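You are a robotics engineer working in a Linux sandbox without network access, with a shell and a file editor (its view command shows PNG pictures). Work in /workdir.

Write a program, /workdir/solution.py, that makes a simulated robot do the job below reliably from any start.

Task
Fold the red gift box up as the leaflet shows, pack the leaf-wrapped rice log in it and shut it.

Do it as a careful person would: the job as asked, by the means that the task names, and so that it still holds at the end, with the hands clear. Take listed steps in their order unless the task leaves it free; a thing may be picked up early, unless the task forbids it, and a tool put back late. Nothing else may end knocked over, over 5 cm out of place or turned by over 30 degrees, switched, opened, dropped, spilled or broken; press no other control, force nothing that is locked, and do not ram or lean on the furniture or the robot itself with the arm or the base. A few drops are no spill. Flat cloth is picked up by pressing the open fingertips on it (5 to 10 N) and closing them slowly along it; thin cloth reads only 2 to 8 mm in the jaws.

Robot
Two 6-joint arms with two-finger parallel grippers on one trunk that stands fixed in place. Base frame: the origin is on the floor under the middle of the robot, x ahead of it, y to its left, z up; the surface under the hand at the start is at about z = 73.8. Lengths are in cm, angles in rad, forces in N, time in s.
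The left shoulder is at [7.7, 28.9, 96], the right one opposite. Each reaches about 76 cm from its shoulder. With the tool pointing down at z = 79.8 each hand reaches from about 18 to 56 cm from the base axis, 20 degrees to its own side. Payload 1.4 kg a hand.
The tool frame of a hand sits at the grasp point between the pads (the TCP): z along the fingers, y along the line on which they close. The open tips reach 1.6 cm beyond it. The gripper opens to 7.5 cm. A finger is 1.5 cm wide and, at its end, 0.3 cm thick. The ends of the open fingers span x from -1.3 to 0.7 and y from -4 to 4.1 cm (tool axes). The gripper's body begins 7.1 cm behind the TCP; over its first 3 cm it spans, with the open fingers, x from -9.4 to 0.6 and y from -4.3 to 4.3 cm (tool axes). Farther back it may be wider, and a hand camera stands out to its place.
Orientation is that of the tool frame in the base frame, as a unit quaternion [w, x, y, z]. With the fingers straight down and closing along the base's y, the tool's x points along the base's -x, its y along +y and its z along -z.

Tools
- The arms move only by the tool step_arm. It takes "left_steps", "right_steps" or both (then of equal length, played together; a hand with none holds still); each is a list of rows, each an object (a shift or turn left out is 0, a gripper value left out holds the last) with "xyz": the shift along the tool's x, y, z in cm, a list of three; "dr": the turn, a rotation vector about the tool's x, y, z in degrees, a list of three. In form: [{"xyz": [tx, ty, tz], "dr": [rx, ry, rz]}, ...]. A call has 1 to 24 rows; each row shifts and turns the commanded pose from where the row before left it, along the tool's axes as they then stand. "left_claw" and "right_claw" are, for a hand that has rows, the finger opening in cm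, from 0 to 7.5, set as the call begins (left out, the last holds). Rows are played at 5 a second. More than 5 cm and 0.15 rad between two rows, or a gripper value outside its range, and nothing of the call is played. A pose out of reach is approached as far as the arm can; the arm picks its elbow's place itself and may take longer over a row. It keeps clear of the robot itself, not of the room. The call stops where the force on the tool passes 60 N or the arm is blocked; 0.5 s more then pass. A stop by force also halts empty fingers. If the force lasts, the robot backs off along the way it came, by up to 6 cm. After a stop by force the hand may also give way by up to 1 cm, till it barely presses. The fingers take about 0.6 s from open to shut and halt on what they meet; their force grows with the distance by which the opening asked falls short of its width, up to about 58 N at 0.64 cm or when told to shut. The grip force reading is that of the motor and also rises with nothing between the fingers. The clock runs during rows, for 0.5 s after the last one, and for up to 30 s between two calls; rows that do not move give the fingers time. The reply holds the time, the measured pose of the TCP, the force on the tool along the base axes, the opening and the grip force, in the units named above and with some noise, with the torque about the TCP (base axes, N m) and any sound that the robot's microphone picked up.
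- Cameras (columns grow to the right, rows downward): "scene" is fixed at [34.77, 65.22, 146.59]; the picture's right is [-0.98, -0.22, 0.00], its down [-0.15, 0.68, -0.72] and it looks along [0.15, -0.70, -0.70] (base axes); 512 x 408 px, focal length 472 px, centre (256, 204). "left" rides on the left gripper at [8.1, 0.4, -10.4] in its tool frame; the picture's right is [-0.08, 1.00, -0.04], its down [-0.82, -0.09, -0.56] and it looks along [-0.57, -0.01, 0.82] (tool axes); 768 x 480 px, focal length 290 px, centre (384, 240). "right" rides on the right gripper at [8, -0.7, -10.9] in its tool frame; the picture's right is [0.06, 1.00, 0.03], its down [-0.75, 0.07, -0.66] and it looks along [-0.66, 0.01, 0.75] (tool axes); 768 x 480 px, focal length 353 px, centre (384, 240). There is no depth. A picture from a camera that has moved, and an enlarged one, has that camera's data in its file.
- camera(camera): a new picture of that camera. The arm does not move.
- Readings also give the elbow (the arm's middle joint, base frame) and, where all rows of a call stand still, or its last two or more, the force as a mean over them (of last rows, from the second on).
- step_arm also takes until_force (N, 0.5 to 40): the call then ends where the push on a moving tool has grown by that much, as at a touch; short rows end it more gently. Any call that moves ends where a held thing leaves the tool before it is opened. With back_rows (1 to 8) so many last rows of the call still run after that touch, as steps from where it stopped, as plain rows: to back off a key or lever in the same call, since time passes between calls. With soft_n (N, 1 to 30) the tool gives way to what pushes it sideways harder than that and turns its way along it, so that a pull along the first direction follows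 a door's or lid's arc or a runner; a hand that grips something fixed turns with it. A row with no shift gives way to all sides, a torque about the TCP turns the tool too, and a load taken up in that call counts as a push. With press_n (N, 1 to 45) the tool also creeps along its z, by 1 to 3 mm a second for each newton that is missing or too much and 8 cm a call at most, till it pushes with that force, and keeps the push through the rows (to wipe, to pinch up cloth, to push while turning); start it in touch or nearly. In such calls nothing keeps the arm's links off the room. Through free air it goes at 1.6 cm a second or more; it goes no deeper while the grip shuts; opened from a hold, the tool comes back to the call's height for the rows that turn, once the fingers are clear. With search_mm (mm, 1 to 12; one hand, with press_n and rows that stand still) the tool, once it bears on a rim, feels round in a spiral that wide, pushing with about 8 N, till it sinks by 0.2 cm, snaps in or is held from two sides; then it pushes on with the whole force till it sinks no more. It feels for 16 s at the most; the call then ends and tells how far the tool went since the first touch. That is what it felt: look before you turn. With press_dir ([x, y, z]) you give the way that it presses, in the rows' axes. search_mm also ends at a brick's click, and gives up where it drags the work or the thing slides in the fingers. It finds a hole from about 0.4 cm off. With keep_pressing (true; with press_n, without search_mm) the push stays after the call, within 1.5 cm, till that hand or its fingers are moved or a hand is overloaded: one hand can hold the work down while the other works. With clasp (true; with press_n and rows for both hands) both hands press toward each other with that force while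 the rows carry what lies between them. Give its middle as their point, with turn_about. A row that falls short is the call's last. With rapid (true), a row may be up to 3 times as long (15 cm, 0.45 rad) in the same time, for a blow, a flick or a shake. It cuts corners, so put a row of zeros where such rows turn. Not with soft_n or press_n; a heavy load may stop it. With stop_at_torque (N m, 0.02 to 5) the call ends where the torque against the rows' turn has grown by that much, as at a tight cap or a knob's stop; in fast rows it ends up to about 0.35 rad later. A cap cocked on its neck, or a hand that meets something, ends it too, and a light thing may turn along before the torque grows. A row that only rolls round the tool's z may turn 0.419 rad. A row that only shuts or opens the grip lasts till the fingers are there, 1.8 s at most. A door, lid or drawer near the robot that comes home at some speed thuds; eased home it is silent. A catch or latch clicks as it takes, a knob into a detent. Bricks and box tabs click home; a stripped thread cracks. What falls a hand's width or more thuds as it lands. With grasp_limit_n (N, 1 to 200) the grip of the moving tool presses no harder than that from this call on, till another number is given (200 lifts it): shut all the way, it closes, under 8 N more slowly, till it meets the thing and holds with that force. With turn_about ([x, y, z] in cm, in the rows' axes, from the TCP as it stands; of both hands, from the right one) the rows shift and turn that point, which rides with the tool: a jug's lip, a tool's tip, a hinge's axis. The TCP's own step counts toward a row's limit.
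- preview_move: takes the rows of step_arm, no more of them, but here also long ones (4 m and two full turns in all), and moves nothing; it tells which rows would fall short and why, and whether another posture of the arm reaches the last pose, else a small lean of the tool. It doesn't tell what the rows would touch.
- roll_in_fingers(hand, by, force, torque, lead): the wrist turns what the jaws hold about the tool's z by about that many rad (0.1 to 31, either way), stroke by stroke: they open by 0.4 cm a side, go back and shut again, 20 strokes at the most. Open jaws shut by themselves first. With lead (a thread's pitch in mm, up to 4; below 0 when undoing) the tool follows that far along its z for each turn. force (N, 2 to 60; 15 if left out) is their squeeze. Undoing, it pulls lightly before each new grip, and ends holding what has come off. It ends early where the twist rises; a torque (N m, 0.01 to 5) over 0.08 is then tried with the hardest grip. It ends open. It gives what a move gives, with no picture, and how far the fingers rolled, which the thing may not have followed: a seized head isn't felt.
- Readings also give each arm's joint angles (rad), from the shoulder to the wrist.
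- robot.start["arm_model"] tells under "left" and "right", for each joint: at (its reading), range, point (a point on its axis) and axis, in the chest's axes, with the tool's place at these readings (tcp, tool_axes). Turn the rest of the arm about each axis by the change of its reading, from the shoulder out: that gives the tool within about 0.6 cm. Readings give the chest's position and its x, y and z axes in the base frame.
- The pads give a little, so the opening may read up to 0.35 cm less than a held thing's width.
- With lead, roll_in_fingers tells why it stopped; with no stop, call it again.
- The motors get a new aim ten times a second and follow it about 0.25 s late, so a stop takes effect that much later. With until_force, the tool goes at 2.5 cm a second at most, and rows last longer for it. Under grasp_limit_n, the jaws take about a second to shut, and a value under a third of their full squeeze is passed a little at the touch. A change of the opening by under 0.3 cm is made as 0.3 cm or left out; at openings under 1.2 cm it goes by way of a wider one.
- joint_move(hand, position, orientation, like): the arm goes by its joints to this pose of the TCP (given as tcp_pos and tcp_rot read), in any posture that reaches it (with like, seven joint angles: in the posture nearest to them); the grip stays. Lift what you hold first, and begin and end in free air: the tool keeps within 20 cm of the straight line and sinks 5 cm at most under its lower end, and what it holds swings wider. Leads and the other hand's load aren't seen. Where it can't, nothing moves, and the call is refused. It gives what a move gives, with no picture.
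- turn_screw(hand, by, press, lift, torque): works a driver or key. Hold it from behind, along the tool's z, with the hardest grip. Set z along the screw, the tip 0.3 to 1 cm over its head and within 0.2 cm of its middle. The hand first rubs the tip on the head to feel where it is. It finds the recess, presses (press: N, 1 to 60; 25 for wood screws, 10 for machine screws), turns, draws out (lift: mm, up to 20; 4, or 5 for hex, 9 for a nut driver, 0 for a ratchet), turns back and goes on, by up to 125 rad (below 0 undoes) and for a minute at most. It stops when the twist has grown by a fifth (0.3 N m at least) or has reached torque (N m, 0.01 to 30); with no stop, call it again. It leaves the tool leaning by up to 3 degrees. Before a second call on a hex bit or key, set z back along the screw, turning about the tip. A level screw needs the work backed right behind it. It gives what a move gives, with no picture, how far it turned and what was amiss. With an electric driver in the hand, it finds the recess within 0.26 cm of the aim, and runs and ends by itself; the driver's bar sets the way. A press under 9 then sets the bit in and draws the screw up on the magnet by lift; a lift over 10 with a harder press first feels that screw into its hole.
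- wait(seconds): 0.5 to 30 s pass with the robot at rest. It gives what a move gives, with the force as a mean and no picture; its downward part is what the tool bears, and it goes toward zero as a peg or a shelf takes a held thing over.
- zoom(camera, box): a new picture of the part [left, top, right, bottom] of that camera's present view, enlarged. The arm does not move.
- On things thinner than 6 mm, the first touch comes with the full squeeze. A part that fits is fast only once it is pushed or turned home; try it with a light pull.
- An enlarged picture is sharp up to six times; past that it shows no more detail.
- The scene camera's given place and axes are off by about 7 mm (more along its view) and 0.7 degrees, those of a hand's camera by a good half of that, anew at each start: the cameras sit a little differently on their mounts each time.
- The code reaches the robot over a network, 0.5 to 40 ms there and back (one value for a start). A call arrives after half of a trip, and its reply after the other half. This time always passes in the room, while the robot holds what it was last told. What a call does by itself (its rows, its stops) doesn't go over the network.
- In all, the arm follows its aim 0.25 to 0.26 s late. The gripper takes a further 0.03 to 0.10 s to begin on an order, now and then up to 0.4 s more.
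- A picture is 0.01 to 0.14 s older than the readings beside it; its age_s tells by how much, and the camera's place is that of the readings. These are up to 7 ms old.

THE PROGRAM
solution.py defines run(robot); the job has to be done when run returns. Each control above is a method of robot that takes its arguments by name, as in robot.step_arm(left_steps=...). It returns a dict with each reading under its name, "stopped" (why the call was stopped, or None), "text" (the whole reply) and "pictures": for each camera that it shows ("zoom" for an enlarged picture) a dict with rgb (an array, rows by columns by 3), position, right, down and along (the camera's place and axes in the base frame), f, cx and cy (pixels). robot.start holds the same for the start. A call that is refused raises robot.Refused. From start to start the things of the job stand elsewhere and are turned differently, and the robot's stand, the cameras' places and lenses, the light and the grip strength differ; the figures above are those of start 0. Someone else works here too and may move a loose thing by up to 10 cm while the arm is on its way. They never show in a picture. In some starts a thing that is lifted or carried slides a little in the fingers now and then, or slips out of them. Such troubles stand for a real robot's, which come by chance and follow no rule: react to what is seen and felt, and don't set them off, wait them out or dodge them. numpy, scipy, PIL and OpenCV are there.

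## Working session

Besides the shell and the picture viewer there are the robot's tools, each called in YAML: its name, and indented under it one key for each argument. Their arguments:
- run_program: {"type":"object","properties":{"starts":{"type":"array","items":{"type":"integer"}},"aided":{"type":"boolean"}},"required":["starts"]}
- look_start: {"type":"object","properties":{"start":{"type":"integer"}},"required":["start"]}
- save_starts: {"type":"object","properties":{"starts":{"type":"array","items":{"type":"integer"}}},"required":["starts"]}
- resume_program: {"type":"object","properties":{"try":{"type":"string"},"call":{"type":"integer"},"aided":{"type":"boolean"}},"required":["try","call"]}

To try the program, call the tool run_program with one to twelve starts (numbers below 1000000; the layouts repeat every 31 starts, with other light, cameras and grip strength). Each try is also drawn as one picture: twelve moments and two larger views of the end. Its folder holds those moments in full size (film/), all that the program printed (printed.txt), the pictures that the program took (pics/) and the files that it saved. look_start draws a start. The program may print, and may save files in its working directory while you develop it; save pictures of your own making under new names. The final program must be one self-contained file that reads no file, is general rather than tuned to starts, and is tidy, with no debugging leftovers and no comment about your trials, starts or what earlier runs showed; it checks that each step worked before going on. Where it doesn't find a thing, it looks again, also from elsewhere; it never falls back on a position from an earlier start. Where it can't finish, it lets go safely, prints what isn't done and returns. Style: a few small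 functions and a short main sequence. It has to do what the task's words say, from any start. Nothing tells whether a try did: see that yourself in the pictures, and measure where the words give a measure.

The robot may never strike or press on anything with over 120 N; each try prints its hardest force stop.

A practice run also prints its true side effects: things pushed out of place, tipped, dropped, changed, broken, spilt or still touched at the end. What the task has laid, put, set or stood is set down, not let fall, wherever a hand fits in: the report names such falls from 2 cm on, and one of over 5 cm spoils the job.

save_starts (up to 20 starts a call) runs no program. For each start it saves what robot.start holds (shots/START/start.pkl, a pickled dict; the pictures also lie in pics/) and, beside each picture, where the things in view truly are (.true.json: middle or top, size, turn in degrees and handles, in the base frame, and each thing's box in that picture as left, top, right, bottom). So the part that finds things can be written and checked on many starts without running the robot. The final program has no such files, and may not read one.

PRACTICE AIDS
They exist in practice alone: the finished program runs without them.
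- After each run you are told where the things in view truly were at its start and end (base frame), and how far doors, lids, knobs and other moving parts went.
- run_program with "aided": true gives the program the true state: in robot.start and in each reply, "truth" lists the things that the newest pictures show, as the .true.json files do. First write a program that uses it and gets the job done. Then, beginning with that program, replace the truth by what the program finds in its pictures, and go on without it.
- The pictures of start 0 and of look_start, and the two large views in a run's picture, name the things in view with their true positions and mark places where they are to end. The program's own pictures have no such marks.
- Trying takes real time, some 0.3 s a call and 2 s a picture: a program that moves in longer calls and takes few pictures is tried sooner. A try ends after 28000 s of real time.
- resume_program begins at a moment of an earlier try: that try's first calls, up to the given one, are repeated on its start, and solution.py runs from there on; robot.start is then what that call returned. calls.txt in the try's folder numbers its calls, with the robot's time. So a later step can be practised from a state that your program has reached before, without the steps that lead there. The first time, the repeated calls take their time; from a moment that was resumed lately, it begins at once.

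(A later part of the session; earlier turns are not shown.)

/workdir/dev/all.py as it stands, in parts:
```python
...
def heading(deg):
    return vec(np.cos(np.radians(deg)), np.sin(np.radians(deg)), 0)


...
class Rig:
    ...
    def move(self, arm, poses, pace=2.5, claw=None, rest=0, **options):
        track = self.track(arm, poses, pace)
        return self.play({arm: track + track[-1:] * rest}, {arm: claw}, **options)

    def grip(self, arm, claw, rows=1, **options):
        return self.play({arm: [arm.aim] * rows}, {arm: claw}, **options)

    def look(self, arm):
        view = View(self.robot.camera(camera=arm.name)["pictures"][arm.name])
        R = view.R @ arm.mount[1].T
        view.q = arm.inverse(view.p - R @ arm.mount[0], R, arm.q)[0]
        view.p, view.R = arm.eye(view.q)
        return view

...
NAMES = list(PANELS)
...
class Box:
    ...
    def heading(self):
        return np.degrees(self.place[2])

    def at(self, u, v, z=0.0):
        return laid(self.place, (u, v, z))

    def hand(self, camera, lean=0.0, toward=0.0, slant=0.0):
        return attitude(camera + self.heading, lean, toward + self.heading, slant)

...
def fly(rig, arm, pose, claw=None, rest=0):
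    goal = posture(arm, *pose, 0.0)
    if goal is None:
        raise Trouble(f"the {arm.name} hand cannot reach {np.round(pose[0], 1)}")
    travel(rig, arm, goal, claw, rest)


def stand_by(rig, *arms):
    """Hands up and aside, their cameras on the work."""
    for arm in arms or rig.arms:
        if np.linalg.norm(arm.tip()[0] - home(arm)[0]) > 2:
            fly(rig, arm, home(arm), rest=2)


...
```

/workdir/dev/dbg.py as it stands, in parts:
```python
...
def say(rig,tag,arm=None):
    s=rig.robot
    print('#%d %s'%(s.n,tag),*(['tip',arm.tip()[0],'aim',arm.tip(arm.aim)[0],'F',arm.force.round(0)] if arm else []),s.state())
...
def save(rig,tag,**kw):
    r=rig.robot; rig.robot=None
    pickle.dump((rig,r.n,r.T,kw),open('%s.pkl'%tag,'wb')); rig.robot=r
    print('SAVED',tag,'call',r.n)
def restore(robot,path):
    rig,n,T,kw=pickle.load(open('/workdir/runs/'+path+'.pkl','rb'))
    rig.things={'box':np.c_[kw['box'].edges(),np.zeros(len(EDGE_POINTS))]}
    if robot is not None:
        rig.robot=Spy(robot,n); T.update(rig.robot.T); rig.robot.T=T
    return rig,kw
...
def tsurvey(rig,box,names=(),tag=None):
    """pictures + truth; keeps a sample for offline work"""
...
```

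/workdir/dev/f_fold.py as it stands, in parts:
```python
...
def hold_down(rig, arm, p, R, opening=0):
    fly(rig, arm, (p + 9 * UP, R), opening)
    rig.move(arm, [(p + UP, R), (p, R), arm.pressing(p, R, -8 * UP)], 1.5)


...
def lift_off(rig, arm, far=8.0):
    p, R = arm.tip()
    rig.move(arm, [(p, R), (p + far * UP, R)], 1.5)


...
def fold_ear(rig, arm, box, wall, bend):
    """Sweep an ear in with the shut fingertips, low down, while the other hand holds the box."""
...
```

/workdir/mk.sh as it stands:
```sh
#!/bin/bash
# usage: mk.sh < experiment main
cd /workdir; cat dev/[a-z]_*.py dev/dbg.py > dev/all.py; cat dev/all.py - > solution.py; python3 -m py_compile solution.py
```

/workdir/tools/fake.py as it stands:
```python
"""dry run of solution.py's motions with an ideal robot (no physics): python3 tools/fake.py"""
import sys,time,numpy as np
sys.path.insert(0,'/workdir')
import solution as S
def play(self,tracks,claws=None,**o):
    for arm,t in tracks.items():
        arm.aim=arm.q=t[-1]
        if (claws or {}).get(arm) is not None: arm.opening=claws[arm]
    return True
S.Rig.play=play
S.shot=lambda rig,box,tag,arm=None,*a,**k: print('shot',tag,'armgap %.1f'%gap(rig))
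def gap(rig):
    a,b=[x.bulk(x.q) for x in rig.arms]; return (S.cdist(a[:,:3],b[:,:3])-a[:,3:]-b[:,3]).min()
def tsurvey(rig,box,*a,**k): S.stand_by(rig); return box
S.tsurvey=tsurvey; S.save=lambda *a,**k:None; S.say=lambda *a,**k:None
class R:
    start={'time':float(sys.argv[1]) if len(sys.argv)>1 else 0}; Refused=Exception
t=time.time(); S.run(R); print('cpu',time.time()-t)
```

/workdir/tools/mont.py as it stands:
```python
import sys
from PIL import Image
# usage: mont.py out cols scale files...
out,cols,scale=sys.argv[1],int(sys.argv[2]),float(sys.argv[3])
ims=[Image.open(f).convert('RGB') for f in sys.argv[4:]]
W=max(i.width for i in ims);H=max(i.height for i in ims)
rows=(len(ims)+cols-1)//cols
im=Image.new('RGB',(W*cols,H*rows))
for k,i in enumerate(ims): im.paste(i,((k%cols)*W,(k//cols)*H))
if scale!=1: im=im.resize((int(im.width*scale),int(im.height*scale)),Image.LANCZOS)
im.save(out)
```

```bash
cd /workdir && cat dev/e_moves.py dev/f_fold.py dev/dbg.py
```

```text
# ------------------------------------------------------------ moving things

def posture(arm, p, R, margin=0.06):
    """Motor angles for a fingertip pose, tried from several rolls of the wrist, or None."""
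    for roll in (0, 1.4, -1.4):
        q = arm.reach(p, R, vec(0.5 * arm.side, 0.6, 1.7, 0.6, 1.57, roll), margin)
        if q is not None:
            return q
    return None


def clearance(rig, arm, postures):
    """For each posture, the least gap to the other arm, the things, the table and the robot's stand."""
    other = rig.arms[arm is rig.left]
    fixed = np.concatenate([other.bulk(other.q)] + list(rig.things.values()))
    gaps = []
    for balls in map(arm.bulk, postures):
        x, y, z, r = balls.T
        room = np.min([z, np.maximum(x - 17, z - 12), np.maximum(y + 29, z - 7)], axis=0)
        gaps.append((np.minimum(room, (cdist(balls[:, :3], fixed[:, :3]) - fixed[:, 3]).min(1)) - r).min())
    return np.array(gaps)


def home(arm):
    return vec(26, 27 * arm.side, 21), attitude(128 * arm.side, 26, -52 * arm.side)


def travel(rig, arm, goal, claw=None, rest=0):
    """Swing an arm to a posture by the shortest of a few ways that keeps clear of everything."""
    stops = [np.clip(q - [turn, lift, 0, -lift, 0, 0], *(arm.limits + [0.05, -0.05]).T)
             for q in (arm.aim, goal) for turn, lift in ((0, 0.25), (0, 0.55), (-0.35 * arm.side, 0.2))]
    stops.insert(3, posture(arm, *home(arm)))
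    ways = [np.array([arm.aim, *via, goal]) for count in range(4) for via in itertools.combinations(stops, count)]
    enough, best = min(1.5, *clearance(rig, arm, ways[0])) - 0.3, (-np.inf, None)
    for way in sorted(ways, key=lambda way: np.linalg.norm(np.diff(way, axis=0), axis=1).sum()):
        gap = clearance(rig, arm, np.linspace(way[:-1], way[1:], 12).reshape(-1, 6)).min()
        best = max(best, (gap, way), key=lambda found: found[0])
        if gap > enough:
            break
    track = [q for start, end in zip(best[1], best[1][1:]) for q in arm.swing(start, end)]
    if not rig.play({arm: track + [goal] * rest}, {arm: claw}):
        raise Trouble(f"the {arm.name} arm was stopped on its way")


def fly(rig, arm, pose, claw=None, rest=0):
    goal = posture(arm, *pose, 0.0)
    if goal is None:
        raise Trouble(f"the {arm.name} hand cannot reach {np.round(pose[0], 1)}")
    travel(rig, arm, goal, claw, rest)


def stand_by(rig, *arms):
    """Hands up and aside, their cameras on the work."""
    for arm in arms or rig.arms:
        if np.linalg.norm(arm.tip()[0] - home(arm)[0]) > 2:
            fly(rig, arm, home(arm), rest=2)


def pictures(rig, box):
    stand_by(rig)
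    return [rig.look(rig.left), rig.look(rig.right), rig.overview(box.edges())]


def lowest(p, R, opening):
    """Height of the hand's lowest corner."""
    corners = [(x, side * y, -back) for side in (1, -1) for x, y, back in (
        (0.6, opening / 2 + 0.2, 0), (-0.5, opening / 2 + 0.2, 0), (-10, 5, 7), (10.5, 2.5, 9.5), (-8, 3, 20))]
    return (p + np.array(corners) @ R.T)[:, 2].min()


def log_grip(log, pitch, tilt, flip):
    axis = np.degrees(log[2])
    R = rot(heading(axis) * np.radians(tilt)) @ attitude(axis + flip, pitch, axis)
    p = laid(log, (0, 0, LOG_RADIUS)) + 1.3 * R[:, 2]
    return p - R[:, 2] * max(0.5 - lowest(p, R, 6.0), 0) / -R[2, 2], R


def plan_carry(arm, log, goals, tilts):
    """The most upright grip that reaches both the log and one of the goals."""
    ways = itertools.product(range(-60, 61, 10), range(-30, 31, 10), (0, 180))
    for pitch, tilt, flip in sorted(ways, key=lambda way: abs(way[0]) + 1.6 * abs(way[1])):
        grips = []
        for options in ([(log, tilt)], [(goal + [0, 0, turn], end) for goal in goals for turn in (0, np.pi)
                                        for end in tilts if abs(end - tilt) <= 20]):
            for place, roll in options:
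                p, R = log_grip(place, pitch, roll, flip)
                if p[2] < 2.3 and all(posture(arm, p + lift * UP, R) is not None for lift in (0, 8)):
                    grips.append((p, R))
                    break
            else:
                break
        if len(grips) == 2:
            return grips
    return None


def spot_log(rig):
    """The log's place, from wherever it shows best."""
    for attempt in range(2):
        views = [rig.overview()] + [rig.look(arm) for arm in rig.arms if attempt]
        place, shown = max(filter(None, map(find_log, views)), key=lambda found: found[1], default=(None, 0))
        if shown > (0.4 if attempt else 0.8):
            return place
        stand_by(rig)
    raise Trouble("the log is not in sight")


def pick_log(rig, goals, tilts):
    """Take hold of the log softly. Returns the arm, and its pose for putting the log down at a goal."""
    log = spot_log(rig)
    for _ in range(6):
        plans = ((arm, plan_carry(arm, log, goals, tilts)) for arm in (rig.right, rig.left))
        arm, grips = next((plan for plan in plans if plan[1]), (None, None))
        if not grips:
            raise Trouble("the log is out of reach")
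        p, R = grips[0]
        fly(rig, arm, (p + 8 * UP, R), 7.5, rest=2)
        seen = find_log(rig.look(arm))
        before, log = log, seen[0] if seen and seen[1] > 0.7 else spot_log(rig)
        if np.linalg.norm(log[:2] - before[:2]) < 1.0 and abs(np.sin(log[2] - before[2])) < 0.12:
            p = p + np.r_[log[:2] - before[:2], 0]
            fly(rig, arm, (p + 8 * UP, R))
            rig.move(arm, [(p, R)], 1.5, rest=1)
            rig.grip(arm, 0, grasp_limit_n=4.5)
            if 3.5 < arm.opening < 5.4:
                return arm, grips[1]
            let_go(rig, arm, 7.5)
            log = spot_log(rig)
    raise Trouble("the log could not be gripped")


def let_go(rig, arm, opening):
    rig.grip(arm, opening, grasp_limit_n=200)
    rig.move(arm, [(arm.tip(arm.aim)[0] + 8 * UP, None)], 1.5)
    stand_by(rig, arm)


def put_log_aside(rig, spot):
    for _ in range(4):
        if np.linalg.norm(spot_log(rig)[:2] - spot[:2]) < 2.5:
            return
        arm, (p, R) = pick_log(rig, [spot + [0, 0, turn] for turn in (0, 0.25, -0.25)], (0, 10, -10, 20, -20))
        rig.move(arm, [(arm.tip(arm.aim)[0] + 1.8 * UP, None), (p + 1.8 * UP, R), (p, R)], 1.2, rest=1)
        let_go(rig, arm, 6.5)
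    raise Trouble("the log could not be put aside")


def spoke(box, centre, way):
    """The farthest point of the blank in a direction that a fingertip can safely press."""
    outline = laid(box.place, mirrored(OUTLINE) @ np.eye(2, 3))[:, :2].astype(np.float32)
    return next(far * way for far in range(14, 0, -1) if cv2.pointPolygonTest(outline, tuple((centre + far * way)[:2]), True) > 2.2)


def drag(rig, box, goal):
    """Slide the flat blank one stroke toward a place, under one fingertip, or under two to turn it."""
    start, end = box.at(3, 0), laid(goal, (3, 0, 0))
    both = np.linalg.norm(end - start) < 6
    turn = np.clip((goal[2] - box.place[2] + np.pi) % (2 * np.pi) - np.pi, -1.0, 1.0) * both
    spokes = ({arm: spoke(box, start, heading(90 * arm.side - np.degrees(turn) / 2)) for arm in rig.arms} if both
              else {rig.left if start[1] > 0 else rig.right: 0 * UP})
    axes = {arm: attitude(145 * arm.side, 28, -45 * arm.side) for arm in spokes}
    lead = dict.fromkeys(spokes, -1.1 * UP)

    def target(arm, share):
        return start + (end - start) * share + rot(UP * turn * share) @ spokes[arm]

    for arm in spokes:
        fly(rig, arm, (target(arm, 0) + 5 * UP, axes[arm]), claw=0)
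    for share in [*np.linspace(0, 1, 2 + int(np.linalg.norm(end - start) / 3 + 5 * abs(turn))), 1, 1]:
        rig.play({arm: rig.track(arm, [(target(arm, share) + lead[arm], axes[arm])], 1.5) for arm in spokes})
        for arm in spokes:
            lead[arm] = np.clip(lead[arm] + (target(arm, share) - arm.tip()[0]) * [0.8, 0.8, 0], -4.5, 4.5)
    rig.play({arm: rig.track(arm, [(arm.tip()[0] + lift * UP, None) for lift in (-0.8, 1, 6)], 1.5) for arm in spokes})


def bring_blank(rig, box, goal):
    for _ in range(12):
        if np.linalg.norm(box.place[:2] - goal[:2]) < 1.8 and np.cos(box.place[2] - goal[2]) > np.cos(0.08):
            return box
        drag(rig, box, goal)
        stand_by(rig)
        views = [rig.look(rig.left), rig.look(rig.right), rig.overview()]
        box = fit_box(Box(search_blank(*views)[0]), views, [], (12, 6, 3))
        say(rig,'drag '+pl(box))
    raise Trouble("the flat box could not be slid into reach")

# ------------------------------------------------------------------ folding

def hold_down(rig, arm, p, R, opening=0):
    fly(rig, arm, (p + 9 * UP, R), opening)
    rig.move(arm, [(p + UP, R), (p, R), arm.pressing(p, R, -8 * UP)], 1.5)


def back_off(rig, arm, far=8.0):
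    p, R = arm.tip(arm.aim)
    rig.move(arm, [(arm.tip()[0] + UP, R), (arm.tip()[0] + UP - far * R[:, 2], R)], 1.5)


def by_finger(point, R, opening, way):
    """The hand's pose that puts at `point` the fingertip which lies toward `way`."""
    return point - R[:, 1] * np.sign(R[:, 1] @ way) * opening / 2, R


def pry(rig, arm, box, name, along, camera, bend, hold=0, most=58):
    """Bend a flap up from a panel that lies flat: one fingertip presses behind the crease,
    the other squeezes the flap, and the hand tips over."""
    _, crease, way, corners = PANELS[name]
    outward, angle = np.degrees(np.arctan2(way[1], way[0])), box.slope(name)
    out, crease = heading(box.heading + outward), box.at(*crease + along * np.cross(UP, way))
    span = ((corners - PANELS[name][1]) @ way).max() * np.cos(np.radians(angle))
    opening = 7.5 if angle > 60 else min(span + 1.6, 7.5)

    def axes(lean):
        return box.hand(camera, lean, outward)

    def tip_over(leans, press):
        rig.move(arm, [arm.pressing(*by_finger(pivot, axes(lean), arm.opening, -out), -press * UP, pivot) for lean in leans]); tell()

    def tell(): print('|%.2f %.2f t%.1f'%(arm.opening,((arm.tip()[0]-crease)@out-arm.opening/2*abs(arm.tip()[1][:,1]@out)),np.degrees(np.arcsin(arm.tip()[1][:,2]@out))),'F%.0f g%.0f'%(arm.force[2],rig.reply[arm.name+'_grip_force']),end=' ')
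    p = crease + (0 if angle > 60 else span + 0.5 - opening / 2) * out
    fly(rig, arm, (p + 7.5 * UP, axes(4)), opening)
    rig.move(arm, [(p + 0.6 * UP, axes(-2)), arm.pressing(p, axes(-2), -4 * UP)], 1.0)
    rig.grip(arm, 0, grasp_limit_n=4)
    pivot = (arm.tip()[0] - out * arm.opening / 2) * [1, 1, 0]
    print('   pry',name,round(angle),round(bend),end=' '); tell()
    if arm.opening < 1:
        rig.grip(arm, 0, grasp_limit_n=15)
        top = min(bend - 90, 61)
        tip_over(np.linspace(0, top, 10), 1)
        rig.grip(arm, None, 5 * hold + 1)
        tip_over(np.linspace(top, -5, 10), 1)
    else:
        top = np.clip(bend - angle - 6, 15, most)
        tip_over(np.r_[-2:6:0.7, 8:15:3], 10)
        tip_over(np.r_[18:top:4, top], 10)
        rig.grip(arm, None, 5 * hold + 1)
        tip_over(np.r_[top:top / 2:-6], 3)
    rig.grip(arm, min(arm.opening + 2, 7.5), grasp_limit_n=200)
    rig.move(arm, [(arm.tip()[0] + 7.5 * UP, None)]); print()


def lift_off(rig, arm, far=8.0):
    p, R = arm.tip()
    rig.move(arm, [(p, R), (p + far * UP, R)], 1.5)


def on_lid(box, wall, slope, far, radius=5.71):
    """The left hand's pose `far` up a lid of some slope, when the back wall stands at an angle."""
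    (u, z, _), R = radius * heading(wall), box.hand(90, 90 - slope, 180)
    return box.at(5.09 + u, 1.5, z + CARD / 2) - far * R[:, 2], R


def lift_lid(rig, box):
    """Pinch the tuck flap and draw it up, taut, until the jaws can slide down over the lid."""
    arm, edge = rig.left, 15.67 + 5.22 * np.cos(np.radians(box.angles["tuck"]))
    before, under = (by_finger(*on_lid(box, 0.3, 33, 0, radius), 2.6, -UP) for radius in (edge + 2, edge - 1.7))
    fly(rig, arm, (before[0] + 7 * UP, before[1]), 2.6)
    rig.move(arm, [before, under], 1.2, rest=1)
    rig.move(arm, [on_lid(box, 0, 33, 3.5, 15.67)], claw=0, grasp_limit_n=20)
    way = [on_lid(box, angle, 33 + 0.7 * angle, 3.5, 15.67 + angle / 130) for angle in range(10, 81, 10)]
    rig.move(arm, way, 1.5, rest=15); shot(rig,box,'up',arm,(8,0))
    rig.move(arm, way[:2:-1], 1.5)
    rig.grip(arm, 4.5, grasp_limit_n=200); shot(rig,box,'off',arm,(8,0))


def bend_back_wall(rig, box, wall, slope, bend, hold):
    """Clamp the lid, press the back wall on its crease with it and swing it in past upright."""
    arm, along, push = rig.left, heading(box.heading), 3.0
    rig.move(arm, [on_lid(box, wall, slope, 13), on_lid(box, wall, slope, 8)], 1.5, rest=1)
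    rig.grip(arm, 0, grasp_limit_n=25)
    far = (on_lid(box, wall, slope, 0)[0] - arm.tip()[0]) @ arm.tip()[1][:, 2]
    for angle in [*range(int(wall) + 15, 100, 15), 110, 113, 125, (125 + bend) / 2, bend, bend]:
        radial, tangent = (along * u + UP * z for u, z, _ in (heading(angle), heading(angle + 90)))
        p, R = on_lid(box, angle, np.interp(angle, [wall, 110, 150], [slope, 70, 88]), far)
        press = np.interp(angle, [70, 100, 125, 145], [0, 5, 4, 1])
        rig.move(arm, [arm.pressing(p, R, push * tangent - press * radial, p + far * R[:, 2])], 1.0)
        if angle == 113:
            rig.move(rig.right, [(box.at(0.5, 2.5, 2), None), (box.at(-1, 2.5, 7), None)], 1.5)
            stand_by(rig, rig.right)
        hinge = arm.tip()[0] + far * arm.tip()[1][:, 2] - box.at(5.09, 0, CARD / 2)
        if angle > 120:
            slid = hinge @ along + np.sqrt(max(5.65 ** 2 - hinge[2] ** 2, 1))
            box, hinge = box.changed(slid * along), hinge - slid * along
        push = np.clip(push - 1.2 * hinge @ tangent, 0, 7)
        if angle>112: shot(rig,box,'%d push %.1f far %.2f a %.0f %s'%(angle,push,far,np.degrees(np.arctan2(hinge[2],hinge@along)),box.place),None,(8,0))
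    rig.grip(arm, None, 5 * hold + 1)
    rig.move(arm, [on_lid(box, *pose, far + 0.6) for pose in np.linspace((bend, 88), (90, 85), 6)], 1.2)
    rig.grip(arm, 4.5, grasp_limit_n=200)
    rig.move(arm, [on_lid(box, 88, 78, 11), on_lid(box, 88, 78, 16.5)])


def turn_box(rig, box, goal):
    """Take the box by its front wall and slide it round to a place."""
    def held(place):
        return Box(place).at(-5.2, 4, 3), Box(place).hand(90, slant=12)

    (p, R), arm = held(box.place), rig.left
    fly(rig, arm, (p + 6 * UP, R), 4)
    rig.move(arm, [(p, R)], 1.5, rest=1)
    rig.grip(arm, 0, grasp_limit_n=25)
    rig.move(arm, [held(place) for place in np.linspace(box.place, goal, 15)], 1.0, rest=2)
    rig.grip(arm, 3, grasp_limit_n=200)
    lift_off(rig, arm, 6)


def fold_ear(rig, arm, box, wall, bend):
    """Sweep an ear in with the shut fingertips, low down, while the other hand holds the box."""
    side, end = arm.side, -1 if wall == "front" else 1
    crease = end * (5.09 + 1.5 / np.tan(np.radians(box.angles[wall])))

    def pose(angle, radius=3.6, z=1.5):
        out, inward, _ = radius * heading(angle)
        lean = np.interp(angle, [0, 90, 150], [22, 0, -12])
        return box.at(crease - end * inward, side * (8.85 + out), z), box.hand(90 * side, lean, 90 + 90 * end, 32)

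    first = box.angles[f"{arm.name} {wall} ear"] - 25
    fly(rig, arm, pose(first, z=9), 0)
    rig.move(arm, [pose(angle) for angle in np.linspace(first, bend, 9)], 1.0, rest=15); shot(rig,box,'ear',arm,(0,8*side),10)
    rig.move(arm, [pose(angle) for angle in (115, 90, 65, 45)] + [pose(45, z=9)], 1.5)


def roll_side(rig, arm, box):
    """Scoop a side up with open jaws, tip its inner wall over the ears and squeeze it home."""
    side, holder = arm.side, rig.arms[arm is rig.left]
    out = heading(box.heading + 90 * side)
    edge = 15.27 + 5.53 * np.cos(np.radians(box.slope(arm.name + " inner")))

    def pose(v, z, lean, opening):
        return by_finger(box.at(-0.7, side * v, z), box.hand(180, lean, -90 * side, 14), opening, out)

    hold_down(rig, holder, box.at(-1.2, -4.6 * side), box.hand(180, 14, 90 * side, 18))
    fly(rig, arm, pose(edge + 1.2, 5, 52, 4), 4)
    for w in [(edge + 1.2, 0), (edge - 1.3, -0.2), (edge - 2.2, 2.5), (edge - 4, 4.5), (13, 4.5), (9.2, 4.2)]:
        rig.move(arm, [pose(*w, 52, 4)], 1.0); shot(rig,box,str(w),arm,(0,8*side),10)
    rig.move(arm, [pose(9.2, 4.2, lean, 4) for lean in (40, 28, 16)], 1.0); shot(rig,box,'tipped',arm,(0,8*side),10)
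    lift_off(rig, holder)
    stand_by(rig, holder); shot(rig,box,'alone',arm,(0,8*side),10)
    rig.move(arm, [pose(9.3, 3.8, 0, 3.2), pose(9.3, 1.2, 0, 3.2)], 1.0, claw=3.2); shot(rig,box,'down',arm,(0,8*side),10)
    rig.move(arm, [pose(9.3, 1.2, 0, 0.8)], 0.4, claw=0, grasp_limit_n=30, rest=3); shot(rig,box,'shut %.2f'%arm.opening,arm,(0,8*side),10)
    rig.grip(arm, 3, grasp_limit_n=200)
    lift_off(rig, arm)

import pickle, os, time, copy
np.set_printoptions(precision=2, suppress=True, linewidth=220)
SHORT={'front wall':'F','back wall':'B','lid':'lid','tuck flap':'tuck','left front ear':'eFL','right front ear':'eFR','left back ear':'eBL','right back ear':'eBR','left outer wall':'oL','left wall top':'tL','left inner wall':'iL','right outer wall':'oR','right wall top':'tR','right inner wall':'iR','left lid wing':'wL','right lid wing':'wR'}
class Spy:
    def __init__(s,robot,n=0):
        s.r=robot; s.start=robot.start; s.Refused=robot.Refused; s.T={}; s.n=n; s.take(robot.start)
    def take(s,r):
        s.fresh={t['name'] for t in r.get('truth') or []}
        for t in r.get('truth') or []: s.T[t['name']]=t
    def __getattr__(s,k):
        def f(**a):
            r=getattr(s.r,k)(**a); s.n+=1; s.take(r)
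            if k in('step_arm','wait'):
                extra=[l for l in r['text'].split('\n') if not l.startswith(('time:','left_','right_','chest','left joints allow','right joints allow'))]
                if extra or r['stopped']: print('   !! call',s.n,r['stopped'],extra)
            return r
        return f
    def state(s):
        b=s.T.get('red gift box')
        if not b: return ''
        return 'box %s %d t%d '%(b['centre'],(b['yaw']+90+180)%360-180,b['tilt'])+' '.join('%s=%d%s'%(v,round(s.T['red gift box '+k]['now']),'' if 'red gift box '+k in s.fresh else '?') for k,v in SHORT.items() if 'red gift box '+k in s.T and abs(s.T['red gift box '+k]['now'])>=1.5)
def say(rig,tag,arm=None):
    s=rig.robot
    print('#%d %s'%(s.n,tag),*(['tip',arm.tip()[0],'aim',arm.tip(arm.aim)[0],'F',arm.force.round(0)] if arm else []),s.state())
import sys, types
_m=sys.modules['_sol']=types.ModuleType('_sol')
for _n,_c in list(globals().items()):
    if isinstance(_c,type) and _c.__module__==__name__: _c.__module__='_sol'; setattr(_m,_n,_c)
def save(rig,tag,**kw):
    r=rig.robot; rig.robot=None
    pickle.dump((rig,r.n,r.T,kw),open('%s.pkl'%tag,'wb')); rig.robot=r
    print('SAVED',tag,'call',r.n)
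def restore(robot,path):
    rig,n,T,kw=pickle.load(open('/workdir/runs/'+path+'.pkl','rb'))
    rig.things={'box':np.c_[kw['box'].edges(),np.zeros(len(EDGE_POINTS))]}
    if robot is not None:
        rig.robot=Spy(robot,n); T.update(rig.robot.T); rig.robot.T=T
    return rig,kw
def peek(rig,p,r=8):
    return rig.overview(np.array(p)+np.array(list(itertools.product((-r,r),(-r,r),(0,r*0.7)))))
def draw(box,views,name=None,size=420):
    tiles=[]
    for v in views:
        seen,px,n=box.outline(v); allp=v.project(box.edges())
        lo=np.clip(allp.min(0)-10,0,None).astype(int); hi=np.minimum(allp.max(0)+10,v.rgb.shape[1::-1]).astype(int)
        s=size/max(hi-lo); im=cv2.resize(v.rgb[lo[1]:hi[1],lo[0]:hi[0]],None,fx=s,fy=s,interpolation=cv2.INTER_CUBIC)
        c=contrast(v,px,n,1.5)[1].max(1)
        for p,k in zip(px,c): cv2.circle(im,tuple(int(a) for a in((p-lo+0.5)*s)),1,(0,255,0) if k>0.07 else (0,0,255),-1)
        tiles.append(np.pad(im,((0,max(0,size+1-im.shape[0])),(0,0),(0,0))))
    im=np.hstack(tiles)
    if name: cv2.imwrite(name+'.png',im[...,::-1])
    return im
def pl(box): return '%s %.1f '%(box.place[:2],box.heading)+' '.join('%s=%.1f'%(k,a) for k,a in box.angles.items() if abs(a)>0.05)
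def guarded(f):
    def run(robot):
        try: f(robot)
        except Trouble as e:
            import traceback; print('TROUBLE',e,[(x.name,x.lineno) for x in traceback.extract_tb(e.__traceback__)][1:])
    return run
def shot(rig,box,tag,arm=None,c=(5,0),r=16):
    peek(rig,box.at(*c),r); say(rig,tag,arm)
TRUE={n:'red gift box '+(n.replace('wing','lid wing').replace('top','wall top')+(' wall' if n.split()[-1] in('front','back','outer','inner') else ' flap' if n=='tuck' else '')) for n in NAMES[1:]}
def tsurvey(rig,box,names=(),tag=None):
    """pictures + truth; keeps a sample for offline work"""
    s=rig.robot; n0=s.n; stand_by(rig); V=[]; fresh=set()
    for f in (lambda:rig.look(rig.left),lambda:rig.look(rig.right),lambda:rig.overview(np.r_[box.edges(),Box(box.place).edges(),[box.at(5,0,21)]])):
        V.append(f()); fresh|=s.fresh
    b=s.T['red gift box']; tp=vec(*b['centre'][:2],np.radians(b['yaw']+90))
    if not hasattr(rig,'off'): rig.off=vec(0.22,-0.85,0.005) if abs(rig.scene.p[1])>40 else vec(0,0,0)
    true=Box(tp+rig.off,{n:(s.T[TRUE[n]]['now'] if n!='base' and TRUE[n] in s.T else 0.0) for n in NAMES})
    pickle.dump(([(v.rgb,v.f,v.centre,v.p,v.R) for v in V],box.place,box.angles,true.place,true.angles,[n for n in NAMES[1:] if TRUE[n] in fresh],list(names)),open('sv%d.pkl'%s.n,'wb'))
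    new=fit_box(true,V,[],(8,5,3)); rig.off=rig.off+0.5*(new.place-true.place)
    say(rig,'%s %.1f'%(new.place[:2],new.heading))
    if tag: draw(new,V,tag)
    rig.things['box']=np.c_[new.edges(),np.zeros(len(EDGE_POINTS))]
    return new
def expect(rig,box,**a):
    b=box.changed(); b.angles.update({k.replace('_',' '):v for k,v in a.items()}); rig.things['box']=np.c_[b.edges(),np.ones(len(EDGE_POINTS))]
```

resume_program:
  try: "038_start0"
  call: 291
  aided: true

```text
start 0: the program ran to its end; ended at 572 s after 66 calls; force stops 0; side effects: none; picture: runs/039_start0/film.png
truly, at the start (base frame, cm): red gift box middle [42.1, 5.6, 73.9], turned -86.0 degrees; leaf-wrapped rice log middle [56.2, -11.8, 76.0], turned -72.0 degrees; red gift box inside top [42.5, 5.6, 74.0], turned -86.0 degrees; red gift box left front ear middle [33.7, 16.1, 73.9], turned to -0.0 degrees (shut 90.0, open 0.0); red gift box front wall middle [34.2, 5.1, 73.9], turned to -0.0 degrees (shut 90.0, open 0.0); red gift box right inner wall middle [43.2, -12.4, 73.9], turned to -0.0 degrees (shut 90.0, open 0.0); red gift box right wall top middle [43.1, -9.4, 73.9], turned to -0.0 degrees (shut 90.0, open 0.0); red gift box left outer wall middle [41.4, 17.5, 73.9], turned to -0.0 degrees (shut 90.0, open 0.0); red gift box right front ear middle [35.1, -5.9, 73.9], turned to -0.0 degrees (shut 90.0, open 0.0); red gift box left wall top middle [41.2, 20.6, 73.9], turned to -0.0 degrees (shut 90.0, open 0.0); red gift box right outer wall middle [42.9, -6.3, 73.9], turned to -0.0 degrees (shut 90.0, open 0.0); red gift box left inner wall middle [41.0, 23.6, 73.9], turned to -0.0 degrees (shut 90.0, open 0.0); red gift box left back ear middle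 [49.2, 17.1, 73.9], turned to -0.0 degrees (shut 90.0, open 0.0); red gift box back wall middle [50.1, 6.1, 73.9], turned to -0.0 degrees (shut 90.0, open 0.0); red gift box right back ear middle [50.6, -5.0, 73.9], turned to -0.0 degrees (shut 90.0, open 0.0); filter chamber middle [44.2, -40.7, 76.5], turned -90.0 degrees
truly, at the end (base frame, cm): red gift box middle [43.3, -7.0, 73.9], turned -96.0 degrees; leaf-wrapped rice log middle [61.8, -18.7, 76.0], turned -51.0 degrees; red gift box inside top [43.7, -7.0, 74.0], turned -96.0 degrees; red gift box right front ear middle [37.5, -17.3, 76.6], turned to 19.2 degrees (shut 90.0, open 0.0); red gift box right inner wall middle [41.4, -24.9, 74.0], turned to 0.2 degrees (shut 90.0, open 0.0); red gift box right wall top middle [41.7, -21.9, 73.9], turned to 1.0 degrees (shut 90.0, open 0.0); red gift box right outer wall middle [42.0, -18.8, 73.9], turned to 0.4 degrees (shut 90.0, open 0.0); red gift box front wall middle [37.9, -6.4, 76.7], turned to 83.5 degrees (shut 90.0, open 0.0); red gift box right back ear middle [48.1, -18.6, 76.4], turned to -1.4 degrees (shut 90.0, open 0.0); filter chamber middle [44.2, -40.7, 76.5], turned -90.0 degrees; red gift box right lid wing middle [53.1, -18.4, 82.4], turned to -1.2 degrees (shut 90.0, open 0.0); glass with sweet milk middle [31.6, -50.5, 78.0], turned -86.0 degrees; red gift box left inner wall middle [45.2, 10.2, 75.9], turned to 38.9 degrees (shut 90.0, open 0.0); red gift box left front ear middle [39.7, 4.5, 76.6], turned to 14.3 degrees (shut 90.0, open 0.0); red gift box left wall top middle [44.9, 8.0, 73.9], turned to 5.8 degrees (shut 90.0, open 0.0); red gift box back wall middle [49.3, -7.6, 76.6], turned to 70.2 degrees (shut 90.0, open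 0.0)
truly, parts that move: red gift box left front ear turns from 90 (shut) to 0 (open) degrees: -0 at the start, -1.2 to 31 on the way, 14.3 at the end; red gift box front wall turns from 90 (shut) to 0 (open) degrees: -0 at the start, -0 to 97.2 on the way, 83.5 at the end; red gift box right inner wall turns from 90 (shut) to 0 (open) degrees: -0 at the start, -0 to 0.2 on the way, 0.2 at the end; red gift box right wall top turns from 90 (shut) to 0 (open) degrees: -0 at the start, -0 to 1.3 on the way, 1 at the end; red gift box left outer wall turns from 90 (shut) to 0 (open) degrees: -0 at the start, -2.2 to 2.2 on the way, -0 at the end; red gift box right front ear turns from 90 (shut) to 0 (open) degrees: -0 at the start, -1.2 to 37.7 on the way, 19.2 at the end; red gift box left wall top turns from 90 (shut) to 0 (open) degrees: -0 at the start, -0.6 to 24 on the way, 5.8 at the end; red gift box right outer wall turns from 90 (shut) to 0 (open) degrees: -0 at the start, -0 to 0.9 on the way, 0.4 at the end
=2 iL=10
#302 ear tip [45.12  8.75  1.11] aim [45.18  8.35  1.49] F [0. 0. 0.] box [42.9, 2.0, 73.9] -5 t0 F=86 B=80 lid=-26? tuck=13? eFL=14 iL=10
#309 [43.03  1.13] -4.8 box [42.9, 2.0, 73.9] -5 t0 F=86 B=79? lid=-31? tuck=13? eFL=14 iL=10
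#315 ear tip [38.3  -9.31  1.61] aim [39.42 -4.5   1.5 ] F [ -4. -13.   9.] box [43.9, 3.1, 73.9] -2 t0 F=93 B=78 lid=-31? tuck=13? eFL=14 eFR=38 iL=10
#320 ear tip [45.94 -5.17  1.39] aim [45.82 -5.04  1.49] F [ 1. -0. -1.] box [43.9, 3.1, 73.9] -2 t0 F=86 B=71 lid=-31? tuck=13? eFL=14 eFR=19 iL=10
#327 [43.96  2.16] -1.6 box [43.9, 3.1, 73.9] -2 t0 F=86 B=71? lid=-33? tuck=13? eFL=14 eFR=19 iL=10
SAVED e call 327
#332 (np.float64(21.894682009081027), 0) tip [43.94 23.15  1.64] aim [43.83 22.83  1.57] F [-0. -0.  2.] box [43.9, 3.1, 73.9] -2 t0 F=86 B=71 lid=-33 tuck=13? eFL=14 eFR=19 iL=10
#334 (np.float64(19.394682009081027), -0.2) tip [44.39 21.28  1.65] aim [43.76 20.34  1.37] F [4. 7. 2.] box [43.9, 3.1, 73.9] -2 t0 F=86 B=71 lid=-33 tuck=13? eFL=14 eFR=19 iL=10
#336 (np.float64(18.49468200908103), 2.5) tip [43.77 19.83  3.59] aim [43.74 19.44  4.07] F [ 4.  2. -3.] box [43.9, 3.1, 73.9] -2 t0 F=86 B=71 lid=-33 tuck=13? eFL=14 eFR=19 oL=2 tL=7 iL=21
#338 (np.float64(16.694682009081028), 4.5) tip [43.74 18.29  5.31] aim [43.69 17.64  6.07] F [ 2.  2. -2.] box [43.9, 3.1, 73.9] -2 t0 F=86 B=71 lid=-33? tuck=13? eFL=14 eFR=19 oL=2 tL=23 iL=34
#340 (13, 4.5) tip [43.89 14.51  5.8 ] aim [43.58 13.94  6.07] F [ 6.  4. -3.] box [43.9, 3.1, 73.9] -2 t0 F=86 B=71 lid=-33? tuck=13? eFL=14 eFR=19 oL=2 tL=24 iL=89
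#342 (9.2, 4.2) tip [45.21 12.66  5.72] aim [43.48 10.15  5.77] F [ 4. 12.  2.] box [44.3, 1.6, 73.9] -6 t0 F=84 B=70 lid=-33? tuck=13? eFL=17 eFR=19 oL=2 tL=22 iL=91
#344 tipped tip [45.17 11.87  4.82] aim [43.46  9.46  4.75] F [-2.  6.  1.] box [44.3, 1.5, 73.9] -6 t0 F=84 B=70 lid=-33? tuck=13? eFL=18 eFR=19 oL=2 tL=22 iL=91
#347 alone tip [44.28 10.02  5.05] aim [43.46  9.46  4.75] F [-1.  2.  0.] box [44.7, -3.9, 74.0] 0 t2 F=84 B=70 lid=-31 tuck=13 eFL=14 eFR=19 oL=2 tL=11 iL=58
#349 down tip [43.9  10.11  1.59] aim [43.47  9.88  1.2 ] F [0. 0. 2.] box [44.9, -7.3, 73.9] 1 t0 F=84 B=70 lid=-31 tuck=13 eFL=14 eFR=19 tL=2 iL=34
#351 shut 1.03 tip [44.82  9.58  3.12] aim [43.5  11.08  1.2 ] F [ 4. -4.  8.] box [43.3, -7.1, 73.9] -6 t0 F=84 B=70 lid=-31 tuck=13 eFL=14 eFR=19 oL=-2 tL=2 iL=61
#357 [43.44 -7.75] -5.7 box [43.3, -7.0, 73.9] -6 t0 F=84 B=70 lid=-31? tuck=13? eFL=14 eFR=19 tL=6 iL=39
SAVED s call 357
```

```bash
cd /workdir && head -5 runs/039_start0/printed.txt; ls runs/039_start0/pics | grep png | head -50; cat tools/show.sh
```

```text
#297 ear tip [37.71 11.83  1.56] aim [38.73  8.28  1.5 ] F [-4. 10.  6.] box [42.9, 2.0, 73.9] -5 t1 F=97 B=77 lid=-26 tuck=13? eFL=31 oL=-2 tL=2 iL=10
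#302 ear tip [45.12  8.75  1.11] aim [45.18  8.35  1.49] F [0. 0. 0.] box [42.9, 2.0, 73.9] -5 t0 F=86 B=80 lid=-26? tuck=13? eFL=14 iL=10
#309 [43.03  1.13] -4.8 box [42.9, 2.0, 73.9] -5 t0 F=86 B=79? lid=-31? tuck=13? eFL=14 iL=10
#315 ear tip [38.3  -9.31  1.61] aim [39.42 -4.5   1.5 ] F [ -4. -13.   9.] box [43.9, 3.1, 73.9] -2 t0 F=93 B=78 lid=-31? tuck=13? eFL=14 eFR=38 iL=10
#320 ear tip [45.94 -5.17  1.39] aim [45.82 -5.04  1.49] F [ 1. -0. -1.] box [43.9, 3.1, 73.9] -2 t0 F=86 B=71 lid=-31? tuck=13? eFL=14 eFR=19 iL=10
341_zoom.png
348_zoom.png
353_zoom.png
359_left.png
360_right.png
361_zoom.png
367_zoom.png
373_zoom.png
378_left.png
379_right.png
380_zoom.png
385_zoom.png
387_zoom.png
389_zoom.png
392_zoom.png
394_zoom.png
396_zoom.png
398_zoom.png
401_zoom.png
403_zoom.png
405_zoom.png
409_left.png
410_right.png
411_zoom.png
#!/bin/bash
# show.sh cols scale n1 n2 ...  (indices from the end if negative) of latest run's pics
d=${D:-$(ls -dt /workdir/runs/*/ | head -1)}
python3 - "$d" "$@" <<'P'
import sys,glob,subprocess
d,cols,scale,*idx=sys.argv[1:]
f=sorted(glob.glob(d+'/pics/*.png')); f=[x for x in f if '/000_' not in x]
sel=[]
for i in idx:
    if ':' in i: sel+=f[slice(*[int(a) if a else None for a in i.split(':')])]
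    else: sel.append(f[int(i)])
print(len(f),[s.split('/')[-1][:-4] for s in sel])
subprocess.run(['python3','/workdir/tools/mont.py','/tmp/m.png',cols,scale]+sel)
P
```

```bash
cd /workdir && tools/show.sh 3 0.55 1 2 6 7 14 15
```

```text
24 ['348_zoom', '353_zoom', '367_zoom', '373_zoom', '392_zoom', '394_zoom']
```

View /tmp/m.png

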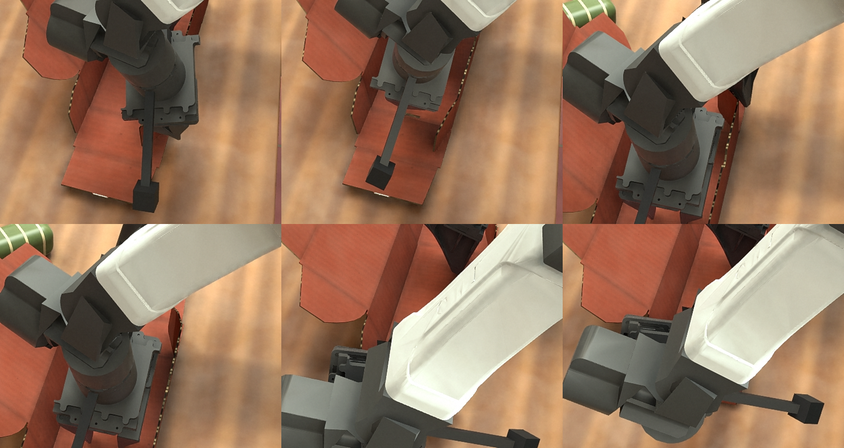

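```bash
cd /workdir && python3 - <<'E'
import re
s=open('dev/f_fold.py').read()
a=s.index('def fold_ear'); b=s.index('def roll_side')
s=s[:a]+'''def fold_ear(rig, arm, box, wall, bend):
    """Sweep an ear in with the shut fingertips, low down, while the other hand holds the box."""
    side, end = arm.side, -1 if wall == "front" else 1
    crease = end * (5.09 + 1.3 / np.tan(np.radians(box.angles[wall])))

    def pose(angle, aside=0.0):
        out, inward, _ = 3.4 * heading(angle)
        yaw = np.interp(angle, [30, 140], [25, 0] if wall == "front" else [0, 35])
        return (box.at(crease - end * inward, side * (8.85 + out + aside), 1.3 + 0.7 * aside),
                box.hand(180 + side * yaw, 55, side * (yaw - 90)))

    first = box.angles[f"{arm.name} {wall} ear"] - 32
    fly(rig, arm, pose(first, 5), 0)
    for angle in np.linspace(first, bend, 9).reshape(3,3):
        rig.move(arm, [pose(a) for a in angle], 1.0); own(rig,arm,'ear %d'%angle[-1])
    rig.grip(arm, None, 12)
    rig.move(arm, [pose(115), pose(90), pose(80, 7)], 1.5)


'''+s[b:]
open('dev/f_fold.py','w').write(s)
open('dev/dbg.py','a').write('''def own(rig,arm,tag,cam=None):
    rig.look(cam or arm); say(rig,tag,arm)
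''')
E
cat > /tmp/main.py <<'E'
@guarded
def run(robot):
    rig,kw=restore(robot,'038_start0/a'); box=kw['box']; L,Rt=rig.arms
    for arm,holder in ((L,Rt),(Rt,L)):
        hold_down(rig, holder, box.at(0,-4.5*arm.side), box.hand(-90*arm.side, slant=30), 3)
        for wall in ('front','back'): fold_ear(rig,arm,box,wall,140)
        stand_by(rig,arm); lift_off(rig,holder)
        box=tsurvey(rig,box,[n for n in NAMES if 'ear' in n],'e')
    save(rig,'e',box=box,centre=kw['centre'])
E
./mk.sh < /tmp/main.py && python3 tools/fake.py 2>&1 | tail -20
```

```text
                   ~~~~~^^^
  File "/workdir/solution.py", line 1112, in run
    try: f(robot)
         ~^^^^^^^
  File "/workdir/solution.py", line 1142, in run
    for wall in ('front','back'): fold_ear(rig,arm,box,wall,140)
                                  ~~~~~~~~^^^^^^^^^^^^^^^^^^^^^^
  File "/workdir/solution.py", line 1031, in fold_ear
    rig.move(arm, [pose(a) for a in angle], 1.0); own(rig,arm,'ear %d'%angle[-1])
                                                  ~~~^^^^^^^^^^^^^^^^^^^^^^^^^^^^
  File "/workdir/solution.py", line 1136, in own
    rig.look(cam or arm); say(rig,tag,arm)
    ~~~~~~~~^^^^^^^^^^^^
  File "/workdir/solution.py", line 249, in look
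    view = View(self.robot.camera(camera=arm.name)["pictures"][arm.name])
                ~~~~~~~~~~~~~~~~~^^^^^^^^^^^^^^^^^
  File "/workdir/solution.py", line 1068, in f
    r=getattr(s.r,k)(**a); s.n+=1; s.take(r)
      ~~~~~~~^^^^^^^
AttributeError: type object 'R' has no attribute 'camera'
```

```bash
cd /workdir && cat tools/fake.py; cat dev/b_flat.py | head -30
```

```text
"""dry run of solution.py's motions with an ideal robot (no physics): python3 tools/fake.py"""
import sys,time,numpy as np
sys.path.insert(0,'/workdir')
import solution as S
def play(self,tracks,claws=None,**o):
    for arm,t in tracks.items():
        arm.aim=arm.q=t[-1]
        if (claws or {}).get(arm) is not None: arm.opening=claws[arm]
    return True
S.Rig.play=play
S.shot=lambda rig,box,tag,arm=None,*a,**k: print('shot',tag,'armgap %.1f'%gap(rig))
def gap(rig):
    a,b=[x.bulk(x.q) for x in rig.arms]; return (S.cdist(a[:,:3],b[:,:3])-a[:,3:]-b[:,3]).min()
def tsurvey(rig,box,*a,**k): S.stand_by(rig); return box
S.tsurvey=tsurvey; S.save=lambda *a,**k:None; S.say=lambda *a,**k:None
class R:
    start={'time':float(sys.argv[1]) if len(sys.argv)>1 else 0}; Refused=Exception
t=time.time(); S.run(R); print('cpu',time.time()-t)

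# ---------------------------------------------------------- the flat blank

# Half of the blank's outline (cm): u runs from the front wall to the lid, v to the left.
OUTLINE = [(-9.7, 0), (-10.0, 0.75), (-10.78, 1.1), (-10.78, 8.85), (-10.66, 8.85), (-10.5, 11.05), (-9.05, 13.52),
           (-5.7, 13.52), (-5.2, 13.52), (-5.2, 14.78), (-4.9, 14.78), (-4.6, 20.8), (4.6, 20.8), (4.9, 14.78),
           (5.2, 14.78), (5.2, 13.52), (5.7, 13.52), (9.05, 13.52), (10.5, 11.05), (10.6, 9.9), (11.0, 9.6),
           (11.5, 9.9), (12.1, 10.7), (12.9, 11.5), (13.95, 12.3), (15.25, 13.13), (18.6, 13.13), (20.35, 8.27),
           (20.76, 8.27), (20.76, 7.85), (23.75, 7.85), (24.6, 7.68), (25.3, 7.2), (25.8, 6.5), (25.98, 5.65),
           (25.98, 0)]
CARD = 0.2


def redness(colours):
    return (colours[..., 0] - colours[..., 1]) / (colours[..., 0] + colours[..., 1] + 20)


def laid(place, points):
    """Points of the blank's frame on the table; place is x, y and the lid's heading (rad)."""
    return np.asarray(points, float) @ rot(UP * place[2]).T + [place[0], place[1], 0]


def outline_samples():
    """Points along the blank's outline, with the outward direction at each."""
    points, normals = [], []
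    for a, b in zip(np.array(OUTLINE), np.array(OUTLINE[1:])):
        count, (du, dv) = int(np.linalg.norm(b - a) / 0.6), unit(b - a)
        for i, side in itertools.product(range(count), (1, -1)):
            u, v = a + (b - a) * (i + 0.5) / count
            points.append((u, side * v, 0))
```

```bash
cd /workdir && sed -i "s/^def gap(rig):/S.own=lambda rig,arm,tag,*a,**k: print('own',tag,'armgap %.1f'%gap(rig))\ndef gap(rig):/" tools/fake.py && python3 tools/fake.py 2>&1 | tail -20
```

```text
own ear 10 armgap 14.9
own ear 75 armgap 12.3
own ear 140 armgap 9.1
own ear 10 armgap 15.5
own ear 75 armgap 12.6
own ear 140 armgap 9.6
own ear 10 armgap 14.7
own ear 75 armgap 12.1
own ear 140 armgap 9.0
own ear 10 armgap 15.4
own ear 75 armgap 12.4
own ear 140 armgap 9.4
cpu 0.1830766201019287
```

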